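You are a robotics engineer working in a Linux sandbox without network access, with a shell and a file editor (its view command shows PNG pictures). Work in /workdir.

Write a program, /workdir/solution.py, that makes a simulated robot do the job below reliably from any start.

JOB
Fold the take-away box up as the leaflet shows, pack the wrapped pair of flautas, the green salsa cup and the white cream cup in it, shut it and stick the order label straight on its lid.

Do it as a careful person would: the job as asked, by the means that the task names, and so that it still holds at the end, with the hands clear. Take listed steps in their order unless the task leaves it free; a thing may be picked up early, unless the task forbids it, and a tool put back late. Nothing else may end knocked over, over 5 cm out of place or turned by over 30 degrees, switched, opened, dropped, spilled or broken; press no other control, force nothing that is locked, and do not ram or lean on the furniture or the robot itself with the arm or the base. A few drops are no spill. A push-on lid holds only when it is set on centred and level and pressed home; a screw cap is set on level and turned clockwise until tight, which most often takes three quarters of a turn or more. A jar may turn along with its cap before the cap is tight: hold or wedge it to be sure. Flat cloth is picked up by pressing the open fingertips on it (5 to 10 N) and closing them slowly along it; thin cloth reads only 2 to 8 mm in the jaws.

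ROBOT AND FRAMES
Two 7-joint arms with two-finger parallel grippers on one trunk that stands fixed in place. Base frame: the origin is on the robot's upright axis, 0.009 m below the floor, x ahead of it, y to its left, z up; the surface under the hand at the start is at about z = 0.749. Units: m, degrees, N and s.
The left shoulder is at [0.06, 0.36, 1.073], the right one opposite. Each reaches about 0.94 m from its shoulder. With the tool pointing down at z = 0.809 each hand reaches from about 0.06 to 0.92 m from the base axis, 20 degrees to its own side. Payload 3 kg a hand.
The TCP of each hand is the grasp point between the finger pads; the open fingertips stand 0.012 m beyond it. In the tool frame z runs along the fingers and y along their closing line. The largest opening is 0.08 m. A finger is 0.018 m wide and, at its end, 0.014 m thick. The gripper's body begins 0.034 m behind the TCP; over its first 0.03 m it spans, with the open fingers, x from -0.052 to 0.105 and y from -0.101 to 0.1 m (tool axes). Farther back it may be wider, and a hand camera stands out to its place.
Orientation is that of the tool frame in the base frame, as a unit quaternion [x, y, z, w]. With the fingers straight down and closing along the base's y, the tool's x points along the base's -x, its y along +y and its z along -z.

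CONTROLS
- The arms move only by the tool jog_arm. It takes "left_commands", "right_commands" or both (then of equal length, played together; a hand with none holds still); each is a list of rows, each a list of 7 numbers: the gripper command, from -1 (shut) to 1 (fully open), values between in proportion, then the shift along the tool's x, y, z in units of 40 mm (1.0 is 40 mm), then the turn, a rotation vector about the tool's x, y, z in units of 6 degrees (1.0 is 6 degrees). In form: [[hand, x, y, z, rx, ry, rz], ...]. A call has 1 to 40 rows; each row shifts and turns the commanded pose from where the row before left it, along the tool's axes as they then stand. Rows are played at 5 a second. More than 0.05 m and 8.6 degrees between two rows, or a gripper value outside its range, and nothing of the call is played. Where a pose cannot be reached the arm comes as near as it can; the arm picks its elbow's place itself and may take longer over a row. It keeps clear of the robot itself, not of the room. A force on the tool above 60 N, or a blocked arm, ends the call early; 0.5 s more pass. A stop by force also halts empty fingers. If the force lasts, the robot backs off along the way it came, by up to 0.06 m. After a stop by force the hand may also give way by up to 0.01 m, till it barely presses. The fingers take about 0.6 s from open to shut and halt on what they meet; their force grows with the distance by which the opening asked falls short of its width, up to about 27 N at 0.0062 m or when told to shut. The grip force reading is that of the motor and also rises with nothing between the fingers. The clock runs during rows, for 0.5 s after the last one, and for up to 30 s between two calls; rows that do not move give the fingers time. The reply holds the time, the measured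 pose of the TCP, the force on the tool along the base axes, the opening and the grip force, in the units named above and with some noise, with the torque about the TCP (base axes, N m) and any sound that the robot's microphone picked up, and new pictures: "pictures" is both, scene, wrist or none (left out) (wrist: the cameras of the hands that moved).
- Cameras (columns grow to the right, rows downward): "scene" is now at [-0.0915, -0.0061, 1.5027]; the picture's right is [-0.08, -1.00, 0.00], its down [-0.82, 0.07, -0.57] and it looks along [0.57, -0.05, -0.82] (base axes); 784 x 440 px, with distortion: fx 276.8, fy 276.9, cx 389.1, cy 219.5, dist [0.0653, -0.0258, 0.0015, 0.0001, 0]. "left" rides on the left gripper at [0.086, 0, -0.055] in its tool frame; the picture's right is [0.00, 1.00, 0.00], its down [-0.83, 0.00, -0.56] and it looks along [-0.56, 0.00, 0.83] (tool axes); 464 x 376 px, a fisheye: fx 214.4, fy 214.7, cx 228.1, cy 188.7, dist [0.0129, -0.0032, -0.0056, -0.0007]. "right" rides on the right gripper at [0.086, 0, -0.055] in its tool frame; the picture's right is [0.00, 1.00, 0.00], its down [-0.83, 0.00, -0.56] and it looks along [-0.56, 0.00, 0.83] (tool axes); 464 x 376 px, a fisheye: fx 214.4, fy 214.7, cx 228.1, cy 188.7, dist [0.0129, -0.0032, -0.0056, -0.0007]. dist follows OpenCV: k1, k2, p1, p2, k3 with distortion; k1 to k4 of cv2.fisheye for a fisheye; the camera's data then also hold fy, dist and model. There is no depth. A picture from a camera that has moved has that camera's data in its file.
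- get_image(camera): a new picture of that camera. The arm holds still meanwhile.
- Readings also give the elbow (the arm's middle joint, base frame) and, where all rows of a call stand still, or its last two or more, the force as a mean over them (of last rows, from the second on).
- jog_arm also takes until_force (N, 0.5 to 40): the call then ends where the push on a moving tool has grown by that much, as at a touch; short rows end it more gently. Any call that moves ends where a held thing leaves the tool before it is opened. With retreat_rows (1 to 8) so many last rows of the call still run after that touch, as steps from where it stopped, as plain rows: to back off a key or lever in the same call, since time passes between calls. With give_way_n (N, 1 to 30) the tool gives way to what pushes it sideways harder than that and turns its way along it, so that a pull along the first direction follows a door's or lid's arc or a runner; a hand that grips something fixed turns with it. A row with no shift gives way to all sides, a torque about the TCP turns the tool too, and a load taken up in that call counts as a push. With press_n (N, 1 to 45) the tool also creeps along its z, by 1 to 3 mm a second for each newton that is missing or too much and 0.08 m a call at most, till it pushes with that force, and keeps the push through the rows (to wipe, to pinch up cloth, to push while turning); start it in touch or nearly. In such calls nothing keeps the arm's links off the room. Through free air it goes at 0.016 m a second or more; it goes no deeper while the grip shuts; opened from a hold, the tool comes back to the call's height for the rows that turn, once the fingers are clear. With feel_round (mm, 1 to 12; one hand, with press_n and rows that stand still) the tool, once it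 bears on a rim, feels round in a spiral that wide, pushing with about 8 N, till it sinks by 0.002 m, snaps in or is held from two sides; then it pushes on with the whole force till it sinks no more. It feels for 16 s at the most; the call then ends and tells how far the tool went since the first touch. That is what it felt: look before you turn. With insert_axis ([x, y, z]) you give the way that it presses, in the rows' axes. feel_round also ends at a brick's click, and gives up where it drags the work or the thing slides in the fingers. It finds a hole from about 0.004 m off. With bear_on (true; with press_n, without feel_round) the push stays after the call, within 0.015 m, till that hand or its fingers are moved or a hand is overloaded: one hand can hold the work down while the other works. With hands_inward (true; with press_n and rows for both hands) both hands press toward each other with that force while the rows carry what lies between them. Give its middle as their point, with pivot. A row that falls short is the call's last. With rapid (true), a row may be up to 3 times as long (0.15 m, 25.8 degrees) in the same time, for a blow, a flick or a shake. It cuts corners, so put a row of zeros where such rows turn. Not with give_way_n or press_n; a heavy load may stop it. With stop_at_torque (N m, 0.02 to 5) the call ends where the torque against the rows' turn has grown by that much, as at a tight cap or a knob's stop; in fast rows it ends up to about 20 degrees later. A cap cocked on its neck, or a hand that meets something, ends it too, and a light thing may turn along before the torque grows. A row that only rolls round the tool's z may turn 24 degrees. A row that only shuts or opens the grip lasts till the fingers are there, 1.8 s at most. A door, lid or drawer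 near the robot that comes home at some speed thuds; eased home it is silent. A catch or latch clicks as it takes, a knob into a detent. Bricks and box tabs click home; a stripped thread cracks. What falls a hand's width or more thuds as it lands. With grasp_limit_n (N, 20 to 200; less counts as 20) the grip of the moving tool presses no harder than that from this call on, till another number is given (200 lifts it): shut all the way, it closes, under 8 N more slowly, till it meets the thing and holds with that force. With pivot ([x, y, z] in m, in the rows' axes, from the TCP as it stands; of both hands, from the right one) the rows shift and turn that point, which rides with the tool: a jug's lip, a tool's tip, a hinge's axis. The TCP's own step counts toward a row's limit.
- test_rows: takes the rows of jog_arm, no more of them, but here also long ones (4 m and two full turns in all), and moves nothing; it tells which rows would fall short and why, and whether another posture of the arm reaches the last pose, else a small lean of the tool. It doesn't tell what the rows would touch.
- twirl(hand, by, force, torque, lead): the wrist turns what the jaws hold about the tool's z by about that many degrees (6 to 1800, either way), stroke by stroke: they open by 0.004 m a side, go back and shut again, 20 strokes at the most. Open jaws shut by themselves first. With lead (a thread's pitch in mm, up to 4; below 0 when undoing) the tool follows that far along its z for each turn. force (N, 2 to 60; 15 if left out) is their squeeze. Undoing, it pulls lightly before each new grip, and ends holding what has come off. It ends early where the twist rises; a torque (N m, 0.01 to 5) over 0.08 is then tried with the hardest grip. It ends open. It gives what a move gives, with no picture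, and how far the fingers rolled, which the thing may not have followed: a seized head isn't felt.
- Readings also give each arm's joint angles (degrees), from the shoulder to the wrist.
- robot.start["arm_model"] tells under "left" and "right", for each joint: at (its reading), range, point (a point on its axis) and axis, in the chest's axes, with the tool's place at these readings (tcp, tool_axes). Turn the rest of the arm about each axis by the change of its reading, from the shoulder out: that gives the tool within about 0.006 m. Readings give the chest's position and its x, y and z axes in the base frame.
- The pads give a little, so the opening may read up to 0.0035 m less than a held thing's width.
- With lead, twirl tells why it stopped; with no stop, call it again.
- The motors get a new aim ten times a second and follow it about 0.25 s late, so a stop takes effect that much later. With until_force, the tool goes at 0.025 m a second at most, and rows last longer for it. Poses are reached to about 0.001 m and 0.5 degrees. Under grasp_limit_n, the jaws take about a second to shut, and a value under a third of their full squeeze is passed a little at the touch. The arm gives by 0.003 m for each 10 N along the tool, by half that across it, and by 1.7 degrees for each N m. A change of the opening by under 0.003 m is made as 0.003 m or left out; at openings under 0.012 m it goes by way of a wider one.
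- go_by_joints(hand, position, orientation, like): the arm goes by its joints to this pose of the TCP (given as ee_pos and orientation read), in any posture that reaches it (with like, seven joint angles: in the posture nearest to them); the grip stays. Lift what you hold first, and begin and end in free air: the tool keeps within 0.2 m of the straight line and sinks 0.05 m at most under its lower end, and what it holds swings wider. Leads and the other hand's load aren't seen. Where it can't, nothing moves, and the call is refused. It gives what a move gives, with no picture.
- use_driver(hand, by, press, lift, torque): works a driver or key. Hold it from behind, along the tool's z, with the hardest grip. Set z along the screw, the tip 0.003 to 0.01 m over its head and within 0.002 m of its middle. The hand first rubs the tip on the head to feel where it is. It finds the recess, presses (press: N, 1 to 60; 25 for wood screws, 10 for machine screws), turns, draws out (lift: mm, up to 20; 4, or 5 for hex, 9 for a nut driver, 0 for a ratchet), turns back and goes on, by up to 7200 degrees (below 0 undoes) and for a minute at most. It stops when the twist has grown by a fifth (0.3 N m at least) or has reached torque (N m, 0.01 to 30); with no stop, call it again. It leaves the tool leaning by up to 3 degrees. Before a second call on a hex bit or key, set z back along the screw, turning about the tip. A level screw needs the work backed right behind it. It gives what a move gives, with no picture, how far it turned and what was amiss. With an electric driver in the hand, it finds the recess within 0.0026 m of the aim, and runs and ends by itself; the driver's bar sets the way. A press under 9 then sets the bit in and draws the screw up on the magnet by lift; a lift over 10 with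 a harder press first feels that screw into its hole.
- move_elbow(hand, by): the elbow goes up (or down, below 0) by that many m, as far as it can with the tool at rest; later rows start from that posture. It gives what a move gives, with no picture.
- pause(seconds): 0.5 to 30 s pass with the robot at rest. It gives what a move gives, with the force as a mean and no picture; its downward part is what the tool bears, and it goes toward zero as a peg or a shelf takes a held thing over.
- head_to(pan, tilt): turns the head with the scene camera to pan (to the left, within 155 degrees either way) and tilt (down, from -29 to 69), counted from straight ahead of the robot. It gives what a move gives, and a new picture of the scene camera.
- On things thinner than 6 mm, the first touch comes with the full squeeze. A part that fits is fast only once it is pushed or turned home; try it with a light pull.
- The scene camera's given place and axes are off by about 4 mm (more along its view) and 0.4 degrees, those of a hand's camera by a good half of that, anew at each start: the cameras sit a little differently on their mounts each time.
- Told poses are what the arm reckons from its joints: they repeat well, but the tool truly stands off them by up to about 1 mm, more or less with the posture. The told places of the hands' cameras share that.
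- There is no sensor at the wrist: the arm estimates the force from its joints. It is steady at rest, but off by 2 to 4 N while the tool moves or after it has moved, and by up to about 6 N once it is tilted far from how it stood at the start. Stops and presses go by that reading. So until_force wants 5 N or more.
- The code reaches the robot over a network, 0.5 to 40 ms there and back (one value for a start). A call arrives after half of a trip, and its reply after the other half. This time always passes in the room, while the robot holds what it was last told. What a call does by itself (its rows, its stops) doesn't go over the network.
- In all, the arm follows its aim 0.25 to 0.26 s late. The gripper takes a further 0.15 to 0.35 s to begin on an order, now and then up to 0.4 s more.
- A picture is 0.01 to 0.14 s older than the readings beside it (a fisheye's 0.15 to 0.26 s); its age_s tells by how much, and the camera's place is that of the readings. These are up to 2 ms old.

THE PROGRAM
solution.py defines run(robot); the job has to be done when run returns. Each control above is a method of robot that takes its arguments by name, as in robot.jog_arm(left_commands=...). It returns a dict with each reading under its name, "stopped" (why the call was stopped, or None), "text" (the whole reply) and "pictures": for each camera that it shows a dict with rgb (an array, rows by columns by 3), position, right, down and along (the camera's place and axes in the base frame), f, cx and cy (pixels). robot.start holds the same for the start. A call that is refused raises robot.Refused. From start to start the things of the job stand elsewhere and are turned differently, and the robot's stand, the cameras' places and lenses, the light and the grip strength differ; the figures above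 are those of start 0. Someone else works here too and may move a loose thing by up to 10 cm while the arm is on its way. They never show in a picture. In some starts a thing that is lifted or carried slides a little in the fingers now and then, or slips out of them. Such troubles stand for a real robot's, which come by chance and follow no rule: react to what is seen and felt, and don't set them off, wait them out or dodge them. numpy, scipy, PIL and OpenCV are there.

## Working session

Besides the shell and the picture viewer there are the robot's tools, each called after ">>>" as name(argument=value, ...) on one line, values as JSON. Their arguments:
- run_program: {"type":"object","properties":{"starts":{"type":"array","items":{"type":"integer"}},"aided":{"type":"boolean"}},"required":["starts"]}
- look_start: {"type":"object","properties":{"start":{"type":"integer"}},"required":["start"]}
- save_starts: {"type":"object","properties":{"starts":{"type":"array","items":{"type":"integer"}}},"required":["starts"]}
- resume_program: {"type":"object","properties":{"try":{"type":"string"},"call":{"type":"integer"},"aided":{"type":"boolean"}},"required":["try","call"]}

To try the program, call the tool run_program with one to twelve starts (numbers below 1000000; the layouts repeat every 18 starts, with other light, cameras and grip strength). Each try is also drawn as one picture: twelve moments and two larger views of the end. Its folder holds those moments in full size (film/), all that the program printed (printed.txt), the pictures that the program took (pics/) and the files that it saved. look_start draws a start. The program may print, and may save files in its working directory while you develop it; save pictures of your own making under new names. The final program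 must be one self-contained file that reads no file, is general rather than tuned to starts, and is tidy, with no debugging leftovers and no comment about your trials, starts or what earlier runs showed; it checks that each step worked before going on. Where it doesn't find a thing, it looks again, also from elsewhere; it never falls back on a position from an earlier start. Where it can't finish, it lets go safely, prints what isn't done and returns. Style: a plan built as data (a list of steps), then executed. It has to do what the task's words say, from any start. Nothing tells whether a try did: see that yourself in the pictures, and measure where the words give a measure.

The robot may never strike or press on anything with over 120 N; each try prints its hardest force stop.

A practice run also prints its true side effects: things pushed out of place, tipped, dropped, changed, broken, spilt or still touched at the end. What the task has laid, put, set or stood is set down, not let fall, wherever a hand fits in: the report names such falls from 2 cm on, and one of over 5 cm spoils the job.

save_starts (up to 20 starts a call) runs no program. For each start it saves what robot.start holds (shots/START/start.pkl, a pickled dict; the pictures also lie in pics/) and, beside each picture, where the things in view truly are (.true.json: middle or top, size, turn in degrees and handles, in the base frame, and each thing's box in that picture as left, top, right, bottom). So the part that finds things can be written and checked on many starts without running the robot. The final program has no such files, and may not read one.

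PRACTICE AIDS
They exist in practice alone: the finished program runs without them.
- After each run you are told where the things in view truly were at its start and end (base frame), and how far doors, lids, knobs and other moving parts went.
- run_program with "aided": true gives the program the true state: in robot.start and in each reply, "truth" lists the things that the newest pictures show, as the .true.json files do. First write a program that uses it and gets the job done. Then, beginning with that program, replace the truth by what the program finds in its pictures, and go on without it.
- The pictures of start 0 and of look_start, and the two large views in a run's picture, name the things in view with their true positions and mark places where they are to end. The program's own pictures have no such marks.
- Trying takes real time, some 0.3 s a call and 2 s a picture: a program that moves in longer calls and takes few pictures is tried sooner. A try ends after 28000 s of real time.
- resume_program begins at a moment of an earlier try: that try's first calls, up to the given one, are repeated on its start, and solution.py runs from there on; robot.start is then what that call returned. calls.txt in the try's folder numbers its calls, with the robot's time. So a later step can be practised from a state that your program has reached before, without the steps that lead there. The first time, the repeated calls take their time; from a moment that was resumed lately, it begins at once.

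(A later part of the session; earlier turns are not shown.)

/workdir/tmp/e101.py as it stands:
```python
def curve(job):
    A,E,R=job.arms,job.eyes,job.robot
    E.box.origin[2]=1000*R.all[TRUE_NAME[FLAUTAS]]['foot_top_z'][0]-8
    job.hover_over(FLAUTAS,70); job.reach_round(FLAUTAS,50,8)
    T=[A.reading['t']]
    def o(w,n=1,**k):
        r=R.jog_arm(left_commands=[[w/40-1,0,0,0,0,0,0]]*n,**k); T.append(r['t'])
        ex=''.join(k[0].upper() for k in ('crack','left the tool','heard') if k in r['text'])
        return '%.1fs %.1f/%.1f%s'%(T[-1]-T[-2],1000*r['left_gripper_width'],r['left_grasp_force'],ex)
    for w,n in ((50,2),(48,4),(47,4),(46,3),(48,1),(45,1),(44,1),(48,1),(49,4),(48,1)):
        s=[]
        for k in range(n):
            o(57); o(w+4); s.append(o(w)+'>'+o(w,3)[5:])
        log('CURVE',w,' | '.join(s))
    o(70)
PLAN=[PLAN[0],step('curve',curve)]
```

```bash
cd /workdir && cat tmp/e101.py | sed -n 5,30p; for d in runs/101* ; do echo "# $d"; grep CURVE $d/log.txt | cut -c1-900; done; sed -n 5,30p tmp/e103.py;  grep CURVE runs/103*/log.txt | cut -c1-500
```

```text
    T=[A.reading['t']]
    def o(w,n=1,**k):
        r=R.jog_arm(left_commands=[[w/40-1,0,0,0,0,0,0]]*n,**k); T.append(r['t'])
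        ex=''.join(k[0].upper() for k in ('crack','left the tool','heard') if k in r['text'])
        return '%.1fs %.1f/%.1f%s'%(T[-1]-T[-2],1000*r['left_gripper_width'],r['left_grasp_force'],ex)
    for w,n in ((50,2),(48,4),(47,4),(46,3),(48,1),(45,1),(44,1),(48,1),(49,4),(48,1)):
        s=[]
        for k in range(n):
            o(57); o(w+4); s.append(o(w)+'>'+o(w,3)[5:])
        log('CURVE',w,' | '.join(s))
    o(70)
PLAN=[PLAN[0],step('curve',curve)]
# runs/101_start54
CURVE 50 1.2s 50.2/0.5>50.2/0.2 | 1.1s 50.2/0.4>50.2/0.1
CURVE 48 0.9s 48.5/3.1>48.5/2.6 | 1.2s 48.2/4.1>48.2/4.2 | 1.0s 47.3/7.7L>47.3/8.0 | 1.2s 47.3/8.2L>47.3/8.7
CURVE 47 0.9s 48.0/4.6>48.0/4.8 | 1.2s 48.0/5.3>48.0/5.7 | 1.2s 47.8/5.3>47.8/5.5 | 1.2s 47.8/6.0>47.8/5.7
CURVE 46 1.6s 47.3/8.6>47.3/8.1 | 0.9s 47.5/6.4>47.5/7.0 | 1.2s 46.1/18.9>45.6/0.3L
CURVE 48 1.2s 48.0/1.0>48.0/0.8
CURVE 45 0.9s 46.3/6.9>46.3/6.6
CURVE 44 1.1s 45.4/12.2>45.4/12.1
CURVE 48 1.0s 42.2/22.1>48.2/0.2
CURVE 49 0.9s 49.2/0.0>49.2/0.0 | 1.1s 49.2/0.0>49.2/0.0 | 1.1s 49.2/0.1>49.2/0.1 | 1.3s 49.2/0.1>49.2/0.1
CURVE 48 1.1s 48.2/0.0>48.2/0.1
# runs/101_start57
CURVE 50 1.2s 50.0/0.3>50.0/0.4 | 0.9s 50.0/0.1>50.0/0.1
CURVE 48 1.3s 47.7/7.7L>47.7/8.0 | 1.3s 48.3/4.2>48.3/4.3 | 1.1s 47.7/6.6L>47.7/7.3 | 1.2s 48.5/4.1>48.5/3.8
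CURVE 47 1.2s 47.5/8.9>47.5/9.1 | 1.3s 42.0/24.2L>46.8/0.0 | 1.2s 46.8/0.0>46.8/0.0 | 1.3s 46.8/0.1>46.8/0.1
CURVE 46 1.2s 46.0/0.1>46.0/0.1 | 1.2s 46.0/0.0>46.0/0.1 | 1.3s 46.0/0.1>46.0/0.0
CURVE 48 1.3s 47.9/0.1>47.9/0.1
CURVE 45 1.2s 45.1/1.4>45.1/0.8
CURVE 44 0.9s 43.3/8.2>43.3/7.9
CURVE 48 1.2s 48.3/0.0>48.3/0.1
CURVE 49 0.9s 49.3/0.0>49.3/0.1 | 0.9s 49.3/0.0>49.3/0.1 | 0.9s 49.3/0.1>49.3/0.1 | 1.0s 49.3/0.0>49.3/0.1
CURVE 48 0.9s 48.3/0.1>48.3/0.0
# runs/101_start58
CURVE 50 1.2s 50.1/0.2>50.1/0.3 | 1.0s 50.1/0.1>50.1/0.1
CURVE 48 1.1s 48.9/2.5>49.0/2.5 | 1.3s 48.9/2.5>48.9/2.4 | 1.2s 48.9/2.2>48.9/2.3 | 1.2s 48.9/2.5>48.9/2.6
CURVE 47 1.2s 48.4/4.0>48.4/4.5 | 1.1s 48.6/3.8>48.6/3.8 | 1.3s 48.3/4.2>48.3/4.8 | 1.2s 48.6/3.2>48.6/3.3
CURVE 46 1.0s 47.7/7.3>47.7/7.3 | 1.0s 47.7/6.8>47.7/7.3 | 1.1s 47.7/7.0>47.7/7.0
CURVE 48 1.2s 48.9/2.7>48.9/3.2
CURVE 45 1.1s 47.5/8.3>47.5/8.2
CURVE 44 1.1s 47.0/11.3>47.0/11.3
CURVE 48 1.1s 48.9/2.6>48.9/2.0
CURVE 49 1.3s 49.4/1.3>49.4/1.4 | 1.4s 48.4/4.2>48.4/4.5 | 1.0s 48.4/3.8>48.4/4.0 | 1.0s 48.4/4.0>48.4/3.6
CURVE 48 0.9s 47.7/8.3>45.8/19.6L
# runs/101_start63
CURVE 50 1.3s 50.0/0.0>50.0/0.4 | 0.9s 50.0/0.2>50.0/0.2
CURVE 48 1.0s 47.9/3.7L>47.9/4.5 | 1.2s 48.2/2.7>48.2/2.3 | 1.1s 47.5/4.1L>47.5/4.1 | 1.3s 48.2/2.1>48.2/3.0
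CURVE 47 1.2s 47.2/6.3L>47.2/6.3 | 1.4s 47.2/5.4>47.2/5.2 | 1.3s 47.2/5.1>47.2/5.0 | 1.1s 41.0/15.1L>46.8/0.1
CURVE 46 1.2s 45.7/0.0>45.7/0.0 | 1.4s 45.7/0.1>45.7/0.0 | 1.3s 45.7/0.0>45.7/0.0
CURVE 48 1.2s 47.9/0.0>47.9/0.0
CURVE 45 1.2s 44.6/0.0>44.6/0.0
CURVE 44 1.2s 44.3/1.0>44.3/2.1
CURVE 48 1.1s 48.2/0.1>48.2/0.0
CURVE 49 0.9s 49.3/0.0>49.3/0.1 | 1.1s 49.3/0.1>49.3/0.1 | 1.1s 49.3/0.0>49.3/0.0 | 1.0s 49.3/0.0>49.3/0.2
CURVE 48 1.1s 48.2/0.0>48.2/0.1
# runs/101_start7
CURVE 50 1.2s 49.9/0.2>49.9/0.4 | 1.1s 50.1/0.1>50.1/0.2
CURVE 48 1.1s 48.4/2.7>48.4/2.0 | 1.1s 47.5/4.6>47.5/4.2 | 1.2s 48.1/2.8L>48.1/2.9 | 1.1s 46.6/9.4L>46.6/9.8
CURVE 47 1.2s 47.5/4.4>47.5/4.5 | 1.2s 47.5/4.5>47.5/4.3 | 1.2s 47.3/5.7>47.3/5.1 | 1.4s 46.6/8.2L>46.6/8.1
CURVE 46 1.2s 46.6/8.2>46.6/8.6 | 1.5s 46.5/4.3L>46.5/5.0 | 1.2s 46.5/4.2>46.5/4.5
CURVE 48 1.0s 46.6/4.4>46.6/4.2
CURVE 45 1.6s 41.4/28.1L>45.3/0.2
CURVE 44 0.9s 44.2/0.3>44.2/0.0
CURVE 48 0.9s 48.3/0.1>48.3/0.0
CURVE 49 0.9s 49.3/0.1>49.3/0.1 | 0.9s 49.3/0.1>49.3/0.1 | 0.9s 49.3/0.1>49.3/0.0 | 1.1s 49.3/0.1>49.3/0.1
CURVE 48 1.1s 48.3/0.2>48.3/0.0
    job.hover_over(SALSA,80); job.reach_round(SALSA,50,14)
    def rd(r): return '%.1f/%.0f%s'%(1000*r['left_gripper_width']-50,r['left_grasp_force'],'L' if 'left the tool' in r['text'] else '')
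    def o(*ws,dz=0,**k): return rd(R.jog_arm(left_commands=[[w/40-1,0,0,(-1)**i*dz/40,0,0,0] for i,w in enumerate(ws)],**k))
    p=lambda:rd(R.pause(seconds=1.0))
    log('CURVE keys',list(R.get_image(camera='left')),list(R.test_rows(left_commands=[[1,0,0,0,0,0,0]])))
    def late(w):
        o(80); a=o(80,w,dz=.3); time.sleep(2); return a+'>'+o(w,w,dz=.3)
    def two(a,b): o(56); o(a); return o(b)+'>'+o(b,b,dz=.3)
    for name,f,n in (('plain48',lambda:two(56,48),20),('late48',lambda:late(48),20),('51>50',lambda:two(51,50),8),('51>49.4',lambda:two(51,49.4),8),('51>49',lambda:two(51,49),8),('50>49',lambda:two(50,49),8),('52>51',lambda:two(52,51),3),('52>50',lambda:two(52,50),3)):
        log('CURVE',name,' '.join(f() for k in range(n)))
    for force in (2,5,10):
        for kw in (dict(by=-6,lead=-0.1),dict(by=-30,lead=-1)):
            o(58); r=R.twirl(hand='left',force=force,**kw); log('CURVE twirl',force,kw,r['t'],rd(r),p(),[l for l in r['text'].splitlines() if not l.startswith(('left_','right_','chest','head','t:'))])
    o(70)
PLAN=[PLAN[0],step('curve',curve)]
CURVE keys ['stopped', 'text', 'taken', 'truth', 'pictures'] ['stopped', 'text', 'every row is in reach', 'truth', 'pictures']
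CURVE plain48 -1.0/2>-1.0/2 -1.7/8>-3.1/19L -1.4/4>-3.6/18L -1.5/8>-2.5/19L -1.0/3>-1.0/3 -1.0/3>-1.0/2 -3.5/18L>-3.6/17 -3.5/18L>-3.6/17 -3.3/18L>-3.6/18 -1.9/21L>-1.2/2 -1.0/3>-1.0/3 -1.5/7>-3.6/18L -2.7/19L>-3.6/17 -3.5/18L>-3.6/18 -1.5/7>-3.5/18L -3.6/18L>-3.6/18 -3.5/18L>-3.6/18 -3.5/18L>-3.6/18 -2.7/20L>-1.0/3 -1.0/2>-1.0/3
CURVE late48 -1.0/2>-1.0/2 -1.0/2>-1.0/2 -1.0/2>-1.0/2 -1.0/3>-1.0/3 -1.0/2>-1.0/3 -1.0/2>-1.0/2 -1.0/3>-1.0/2 -1.0/2>-1.0/3 -1.0/2>-1.0/2 -1.0/2>-1.0/3 -1.0/3>-1.0/2 -1.0/3>-1.0/2 -1.0/2>-1.0/3 -1.0/2>-1.0/2 -1.0/2>-1.0/3 -1.0/2>-1.0/2 -1.0/2>-1.0/2 -1.0/2>-1.0/2 -1.0/3>-1.0/3 -1.0/2>-1.0/3
CURVE 51>50 1.1/0>1.1/0 1.1/0>1.1/0 1.1/0>1.1/0 1.1/0>1.1/0 1.1/0>1.1/0 1.1/0>1.1/0 1.1/0>1.1/0 1.1/0>1.1/0
CURVE 51>49.4 1.1/0>1.1/0 1.1/0>1.1/0 1.1/0>1.1/0 1.1/0>1.1/0 1.1/0>1.1/0 1.1/0>1.1/0 1.1/0>1.1/0 1.1/0>1.1/0
CURVE 51>49 -0.8/2L>-0.8/2 -0.8/2>-0.8/2L -0.8/2>-0.8/2L -0.8/2>-0.8/2 -0.8/2>-0.8/2 -0.8/2>-0.8/2 -0.8/2>-0.8/2 -0.8/3>-0.8/2
CURVE 50>49 -3.5/15>-3.5/16 0.5/0>0.5/0 0.5/0>0.5/0 0.5/0>0.5/0 0.5/0>0.5/0 0.5/0>0.5/0 0.5/0>0.5/0 0.5/0>0.5/0
CURVE 52>51 2.4/0>2.4/0 2.4/0>2.4/0 2.4/0>2.4/0
CURVE 52>50 -0.2/1>-0.2/0 -0.4/1>-0.4/2 1.5/0>1.5/0
CURVE twirl 2 {'by': -6, 'lead': -0.1} 371.8 19.5/0 19.5/0 ['fingers rolled: -6.0', 'strokes: 1']
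CURVE twirl 2 {'by': -30, 'lead': -1} 379.9 17.8/0 17.8/0 ['fingers rolled: -30.0', 'strokes: 1']
CURVE twirl 5 {'by': -6, 'lead': -0.1} 387.2 17.8/0 17.8/0 ['fingers rolled: -6.0', 'strokes: 1']
CURVE twirl 5 {'by': -30, 'lead': -1} 395.6 17.6/0 17.6/0 ['fingers rolled: -30.0', 'strokes: 1']
CURVE twirl 10 {'by': -6, 'lead': -0.1} 403.1 17.6/0 17.6/0 ['fingers rolled: -6.0', 'strokes: 1']
CURVE twirl 10 {'by': -30, 'lead': -1} 411.2 17.6/0 17.6/0 ['fingers rolled: -30.0', 'strokes: 1']
```

```bash
cd /workdir && sed -n 5,30p tmp/e102.py | cut -c1-330; for d in runs/102* runs/104* runs/105* runs/106* runs/107*; do echo "# $d"; grep CURVE $d/log.txt | cut -c7-260 | head -6; done; tail -n 16 runs/106*/solution.py | cut -c1-260
```

```text
    def rd(r): return 1000*r['left_gripper_width'],r['left_grasp_force'],'L' if 'left the tool' in r['text'] else ''
    def o(w,n=1,dz=0,right=False,**k):
        if right: k['right_commands']=[[1,0,0,(-1)**i/20,0,0,0] for i in range(n)]
        return rd(R.jog_arm(left_commands=[[w/40-1,0,0,(-1)**i*dz/40,0,0,0] for i in range(n)],**k))
    def roll(w,n,a): return rd(R.jog_arm(left_commands=[[w/40-1,0,0,0,0,0,(-1)**i*a/6] for i in range(n)]))
    order=47
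    for name,f in (('shift',lambda w:o(w,2,1.0)),('shift6',lambda w:o(w,6,0.3)),('right',lambda w:o(w,6,right=True)),('limit',lambda w:o(w,3,grasp_limit_n=20)),('plain',lambda w:o(w,3,grasp_limit_n=200))):
        s=[]
        for k in range(16):
            o(order+7); w,g,L=f(order); w2,g2,_=rd(R.pause(seconds=1.0))
            s.append('%.1f/%.0f%s'%(w-order,g,L)+('>%.1f/%.0f'%(w2-order,g2) if abs(w2-w)>.25 else ''))
            if g2<2.5: order-=2 if g2<1 else 1; s.append('[%d]'%order)
        log('CURVE',name,' '.join(s))
    o(70)
PLAN=[PLAN[0],step('curve',curve)]
# runs/102_start57
shift 0.5/10 -5.2/24L>-0.4/0 [45] -0.1/1 [43] 0.3/8 0.3/8 0.0/8 0.3/8 -4.4/30L>0.3/0 [41] -0.9/6 -0.9/8 -0.9/8 -0.9/8 -0.9/8 -0.9/8 -0.9/8 -0.9/8
shift6 -0.9/8 -0.9/7 -0.9/7 -0.9/7 -0.9/8 -0.9/7 -0.9/8 -0.9/8 -0.9/8 -0.9/8 -0.9/8 -0.9/7 -0.9/7 -0.9/7 -0.9/7 -0.9/8
right -0.9/7 -0.9/8 -0.9/7 -0.9/7 -1.1/8 0.2/0 [39] -0.1/8L 0.5/4 -0.4/9 0.5/3 -0.4/8L 0.5/4 -0.4/8L 0.5/3 -0.4/9L 0.5/4
limit -0.1/7 -0.4/8L 0.5/4 0.1/6L -0.6/9L 0.3/4 -0.1/6 -0.4/8L 0.5/4 -0.1/7 -0.4/9L 0.5/4 -0.1/7 -0.4/8L 0.5/4 -0.1/7
plain -0.4/9L 0.5/4 -0.4/9L 0.5/5 -0.4/8 0.5/5 -0.4/8L 0.5/4 -0.4/8L 0.5/3 -0.4/8 0.5/4 -0.1/7L 0.5/4 0.3/4 -0.4/8L
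# runs/102_start63
shift -0.2/0L [45] 0.0/0 [43] -0.9/4 -0.9/4 -0.9/5 -0.9/4 -1.2/4>-0.9/5 -0.9/4 -0.9/5 -0.9/4 -0.9/5 -1.2/5 -0.2/0 [41] 0.0/0 [39] -4.8/20L>0.2/0 [37] 0.4/0 [35]
shift6 0.3/6L -4.0/23L>-0.1/0 [33] -1.0/6 -1.0/5 -1.0/5L -1.0/5L -1.0/5L -1.0/5L -1.0/5L -1.0/5L -1.0/6L -1.0/5L -1.0/6L -1.0/5L -1.0/5L -1.0/5L
right -1.0/5L -1.0/5L -1.0/6L -1.0/6L -1.0/6L -1.0/5L -1.0/6 -1.0/6L -1.0/5L -1.0/5 0.1/0 [31] -0.8/6 -0.8/6 -0.8/5 -0.8/5 -0.8/6
limit 0.0/2L [30] 0.6/4 0.2/5 -2.6/27L>0.2/0 [28] 0.1/3 0.4/2 [27] -0.7/34L>0.0/2 [26] -2.6/29>-3.0/28 -0.4/2 [25] 1.6/0 [23] 0.8/10 1.5/6>1.1/7 1.1/8 1.1/8 1.1/8 1.1/7
plain 1.1/9 1.1/8 1.1/8 1.1/8 1.1/8 1.1/8 1.1/9 1.1/8 1.1/8 1.1/9 1.1/9 1.1/9 1.1/8 1.1/8 1.1/8 1.1/8
# runs/102_start7
shift 0.9/4 0.7/4 0.5/4 0.5/4 -0.1/6L 0.9/4 0.7/4 0.5/4 0.5/4 0.3/6 -0.1/7L 0.7/4 0.5/4 0.5/4 0.5/5 0.3/6L
shift6 0.9/4 0.7/4 0.5/4 0.5/4 0.5/4 0.4/5 -0.1/6L 0.9/3 0.7/4 0.5/4 0.5/4 0.1/0L [45] 0.1/0 [43] 0.0/0 [41] -0.1/0 [39] 0.4/3 [38]
right 0.5/4 0.5/4 0.1/6L 0.9/4 0.7/4 0.5/4 0.5/4 0.5/5 0.5/4 0.5/5 0.1/7L 0.9/3 0.7/4 0.5/4 0.5/5 0.5/4
limit 0.5/5 0.5/4 0.5/4 0.5/5 0.5/5 0.5/5 0.5/4 0.5/5 0.5/4 -0.1/7L 0.7/4 0.5/4 0.5/4 0.5/4 0.5/4 0.5/4
plain 0.5/4 0.5/4 0.2/6 -5.0/23L>-0.2/0 [36] -0.2/0 [34] 0.3/3 -0.4/7L 0.3/3 -0.2/6L 0.3/3 -4.3/26L>0.5/0 [32] 0.5/0 [30] 0.1/7 -3.4/29L>-0.2/0 [28] 0.2/2 [27] -0.6/13L
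# runs/104_start54
47 -2.0/5>-2.0/6 -2.2/6>-2.2/6 -2.2/6>-2.2/6 -2.2/6 -2.2/6 -2.2/6 -2.2/6 -2.2/6 -2.2/7 -2.2/6 -2.2/6 -2.2/6 -2.2/6 -2.2/6 -2.2/6 -2.2/6 -2.2/6 -2.2/6 -2.2/6 -2.2/6
48 -1.8/4>-1.8/4 -1.5/4>-1.5/3 -1.8/4>-1.8/4 -1.5/3 -1.8/4 -1.5/3 -1.8/4 -1.5/4
46 -3.0/9>-3.0/10 -2.7/8>-2.7/8 -2.7/8>-2.7/7 -2.7/8 -2.7/8 -2.7/8
48 -1.5/3>-1.5/3 -1.8/4>-1.8/4
# runs/104_start57
47 -2.5/9>-2.5/9>-2.3/9 -2.1/7>-2.1/8 -1.9/6>-1.9/6 -3.0/0 -3.0/0 -3.0/0 -3.0/0 -3.0/0 -3.0/0 -3.0/0 -3.0/0 -3.0/0 -3.0/0 -3.0/0 -3.0/0 -3.0/0 -3.0/0 -3.0/0 -3.0/0 -3.0/0
48 -1.9/0>-1.9/0 -1.9/0>-1.9/0 -1.9/0>-1.9/0 -1.9/0 -1.9/0 -1.9/0 -1.9/0 -1.9/0
46 -4.0/0>-4.0/0 -4.0/0>-4.0/0 -4.0/0>-4.0/0 -4.0/0 -4.0/0 -4.0/0
48 -1.9/0>-1.9/0 -1.9/0>-1.9/0
# runs/104_start63
47 -3.2/0>-3.2/0 -3.2/0>-3.2/0 -3.2/0>-3.2/0 -3.2/0 -3.2/0 -3.2/0 -3.2/0 -3.2/0 -3.2/0 -3.2/0 -3.2/0 -3.2/0 -3.2/0 -3.2/0 -3.2/0 -3.2/0 -3.2/0 -3.2/0 -3.2/0 -3.2/0
48 -2.1/0>-2.1/0 -2.1/0>-2.1/0 -2.1/0>-2.1/0 -2.1/0 -2.1/0 -2.1/0 -2.1/0 -2.1/0
46 -3.9/0>-3.9/0 -3.9/0>-3.9/0 -3.9/0>-3.9/0 -3.9/0 -3.9/0 -3.9/0
48 -2.1/0>-2.1/0 -2.1/0>-2.1/0
# runs/104_start7
47 -2.1/4>-2.1/4 -2.5/4>-2.5/4>-2.3/4 -2.5/4>-2.5/4 -2.5/4 -2.9/6 -2.1/4 -2.5/4>-2.3/4 -2.5/4 -2.5/5 -2.6/5 -2.1/4 -2.5/4 -2.5/4 -2.5/4 -2.9/6 -2.1/3 -2.3/4 -2.5/5 -2.5/4 -2.7/5
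48 -1.6/2>-1.6/2 -1.6/2>-1.6/2 -1.6/2>-0.8/0>-2.0/0 -1.6/3 -1.6/3 -1.6/2 -1.6/3 -1.6/2
46 -2.7/6>-2.7/6 -2.7/5>-2.7/6 -2.7/6>-2.7/5 -2.7/6 -2.7/6 -2.7/6
48 -1.6/2>-1.6/2 -1.6/2>-1.6/2
# runs/105_start63
# runs/106_start63
# runs/107_start63
    def o(w, n=4, z=0, **k):
        r = robot.jog_arm(left_commands=[[w/40-1,0,0,z/40/n,0,0,0]]*n, **k)
        ex=[l for l in r['text'].splitlines() if l.startswith(('heard','stop')) and 'so far' not in l]
        T.append(r['t'])
        return '%g:%.1fs w%.1f g%.0f%s'%(w,T[-1]-T[-2],1000*r['left_gripper_width'],r['left_grasp_force'],str(ex)[:60] if ex else '')
    def P(*a): print(*a,file=F,flush=True)
    def q(w,n=1,z=0):
        r = robot.jog_arm(left_commands=[[w/40-1,0,0,z/40/n,0,0,0]]*n); q.r=r
        return '%.1f/%.0f%s'%(1000*r['left_gripper_width']-w,r['left_grasp_force'],'L' if r['stopped'] else '')
    for a,w,n in ((80,48,50),(60,48,30),(51,48,20)):
        s=[]
        for k in range(n):
            q(80); a<80 and q(a); time.sleep(k*0.037%0.3); s.append(q(w,3))
            if s[-3:]==[s[-1]]*3 and s[-1].endswith('/0'): break
        P(a,w,*s)
    o(70)grep: runs/105_start63/log.txt: No such file or directory
grep: runs/106_start63/log.txt: No such file or directory
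grep: runs/107_start63/log.txt: No such file or directory
```

```bash
cd /workdir && ls && wc src/*.py
```

```text
dev
pics
runs
shots
solution.py
src
start0
tmp
   14    72   414 src/a_head.py
  238  1261 10502 src/b_motion.py
   52   330  2482 src/c_box.py
  227  1569 11900 src/d_sight.py
  167  1099  9103 src/e_find.py
  136   916  5826 src/f_aims.py
  661  3807 35623 src/g_job.py
   74   320  3111 src/h_plan.py
 1569  9374 78961 total
```

```bash
cd /workdir && grep -n "def " src/g_job.py && cat tmp/e101.py && cat tmp/e102.py
```

```text
8:def both(*aims):
12:def need(condition, trouble):
20:    def __init__(self, robot):
30:    def move(self, paths, frame=None, **options):
34:    def hand(self, side, frame=None):
37:    def stand_by(self, side, *aims):
42:    def here(self, side):
47:    def see_box(self, sides, *loose):
58:    def box_moved(self, *sides):
66:    def search(self, side, places, height, find, what):
76:    def holds(self, side, least, most, what):
82:    def pinch(self, side, aim, what):
92:    def roomy_place(self, x, left_reach, right_reach, y=-20.0):
100:    def carry(self, side, left_reach, right_reach):
108:    def back_off(self):
117:    def give_up(self):
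131:    def survey(self):
164:    def slide_to_edge(self):
166:        def corners(*poses):
203:    def take_front_wall(self):
217:    def bend_back_wall(self):
219:        def held(tilt, slope, up=0, share=1.0):
222:        def pin(z, v=-62):
246:    def hold_front_wall(self):
263:    def fold_ears(self, side):
280:    def raise_side(self, side):
282:        def tilted(aim):
297:    def square_first_side(self):
309:    def stand_second_side(self):
318:    def lock_side(self, side, v):
320:        def pads(lean, width, z=28):
342:    def change_hands(self):
358:    def clamp(self, side):
368:    def unclamp(self, side):
375:    def fold_wing(self, side):
387:    def fold_tuck(self):
403:    def raise_lid(self):
413:    def shut_lid(self):
437:    def check_lid(self):
452:    def see_food(self, name, views, place, reach=190):
461:    def see_packed(self, name, u, v, reach):
471:    def grip_yaw(self, name):
477:        def room(yaw):
483:    def hover_over(self, name, opening):
485:        def all_food(views, place):
504:    def reach_round(self, name, width, height):
512:    def pick_flautas(self):
521:    def pick_cup(self, name):
539:    def pack_flautas(self):
541:        def held(u, v, z):
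562:    def push_flautas(self):
583:    def pack_cup(self, name, v):
610:    def take_label(self):
628:    def lay_label(self):
630:        def held(u, roll, opening=0):
633:        def pin(z):
650:    def press_label(self):
def curve(job):
    A,E,R=job.arms,job.eyes,job.robot
    E.box.origin[2]=1000*R.all[TRUE_NAME[FLAUTAS]]['foot_top_z'][0]-8
    job.hover_over(FLAUTAS,70); job.reach_round(FLAUTAS,50,8)
    T=[A.reading['t']]
    def o(w,n=1,**k):
        r=R.jog_arm(left_commands=[[w/40-1,0,0,0,0,0,0]]*n,**k); T.append(r['t'])
        ex=''.join(k[0].upper() for k in ('crack','left the tool','heard') if k in r['text'])
        return '%.1fs %.1f/%.1f%s'%(T[-1]-T[-2],1000*r['left_gripper_width'],r['left_grasp_force'],ex)
    for w,n in ((50,2),(48,4),(47,4),(46,3),(48,1),(45,1),(44,1),(48,1),(49,4),(48,1)):
        s=[]
        for k in range(n):
            o(57); o(w+4); s.append(o(w)+'>'+o(w,3)[5:])
        log('CURVE',w,' | '.join(s))
    o(70)
PLAN=[PLAN[0],step('curve',curve)]
def curve(job):
    A,E,R=job.arms,job.eyes,job.robot
    E.box.origin[2]=1000*R.all[TRUE_NAME[FLAUTAS]]['foot_top_z'][0]-8
    job.hover_over(FLAUTAS,70); job.reach_round(FLAUTAS,50,8)
    def rd(r): return 1000*r['left_gripper_width'],r['left_grasp_force'],'L' if 'left the tool' in r['text'] else ''
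    def o(w,n=1,dz=0,right=False,**k):
        if right: k['right_commands']=[[1,0,0,(-1)**i/20,0,0,0] for i in range(n)]
        return rd(R.jog_arm(left_commands=[[w/40-1,0,0,(-1)**i*dz/40,0,0,0] for i in range(n)],**k))
    def roll(w,n,a): return rd(R.jog_arm(left_commands=[[w/40-1,0,0,0,0,0,(-1)**i*a/6] for i in range(n)]))
    order=47
    for name,f in (('shift',lambda w:o(w,2,1.0)),('shift6',lambda w:o(w,6,0.3)),('right',lambda w:o(w,6,right=True)),('limit',lambda w:o(w,3,grasp_limit_n=20)),('plain',lambda w:o(w,3,grasp_limit_n=200))):
        s=[]
        for k in range(16):
            o(order+7); w,g,L=f(order); w2,g2,_=rd(R.pause(seconds=1.0))
            s.append('%.1f/%.0f%s'%(w-order,g,L)+('>%.1f/%.0f'%(w2-order,g2) if abs(w2-w)>.25 else ''))
            if g2<2.5: order-=2 if g2<1 else 1; s.append('[%d]'%order)
        log('CURVE',name,' '.join(s))
    o(70)
PLAN=[PLAN[0],step('curve',curve)]
```

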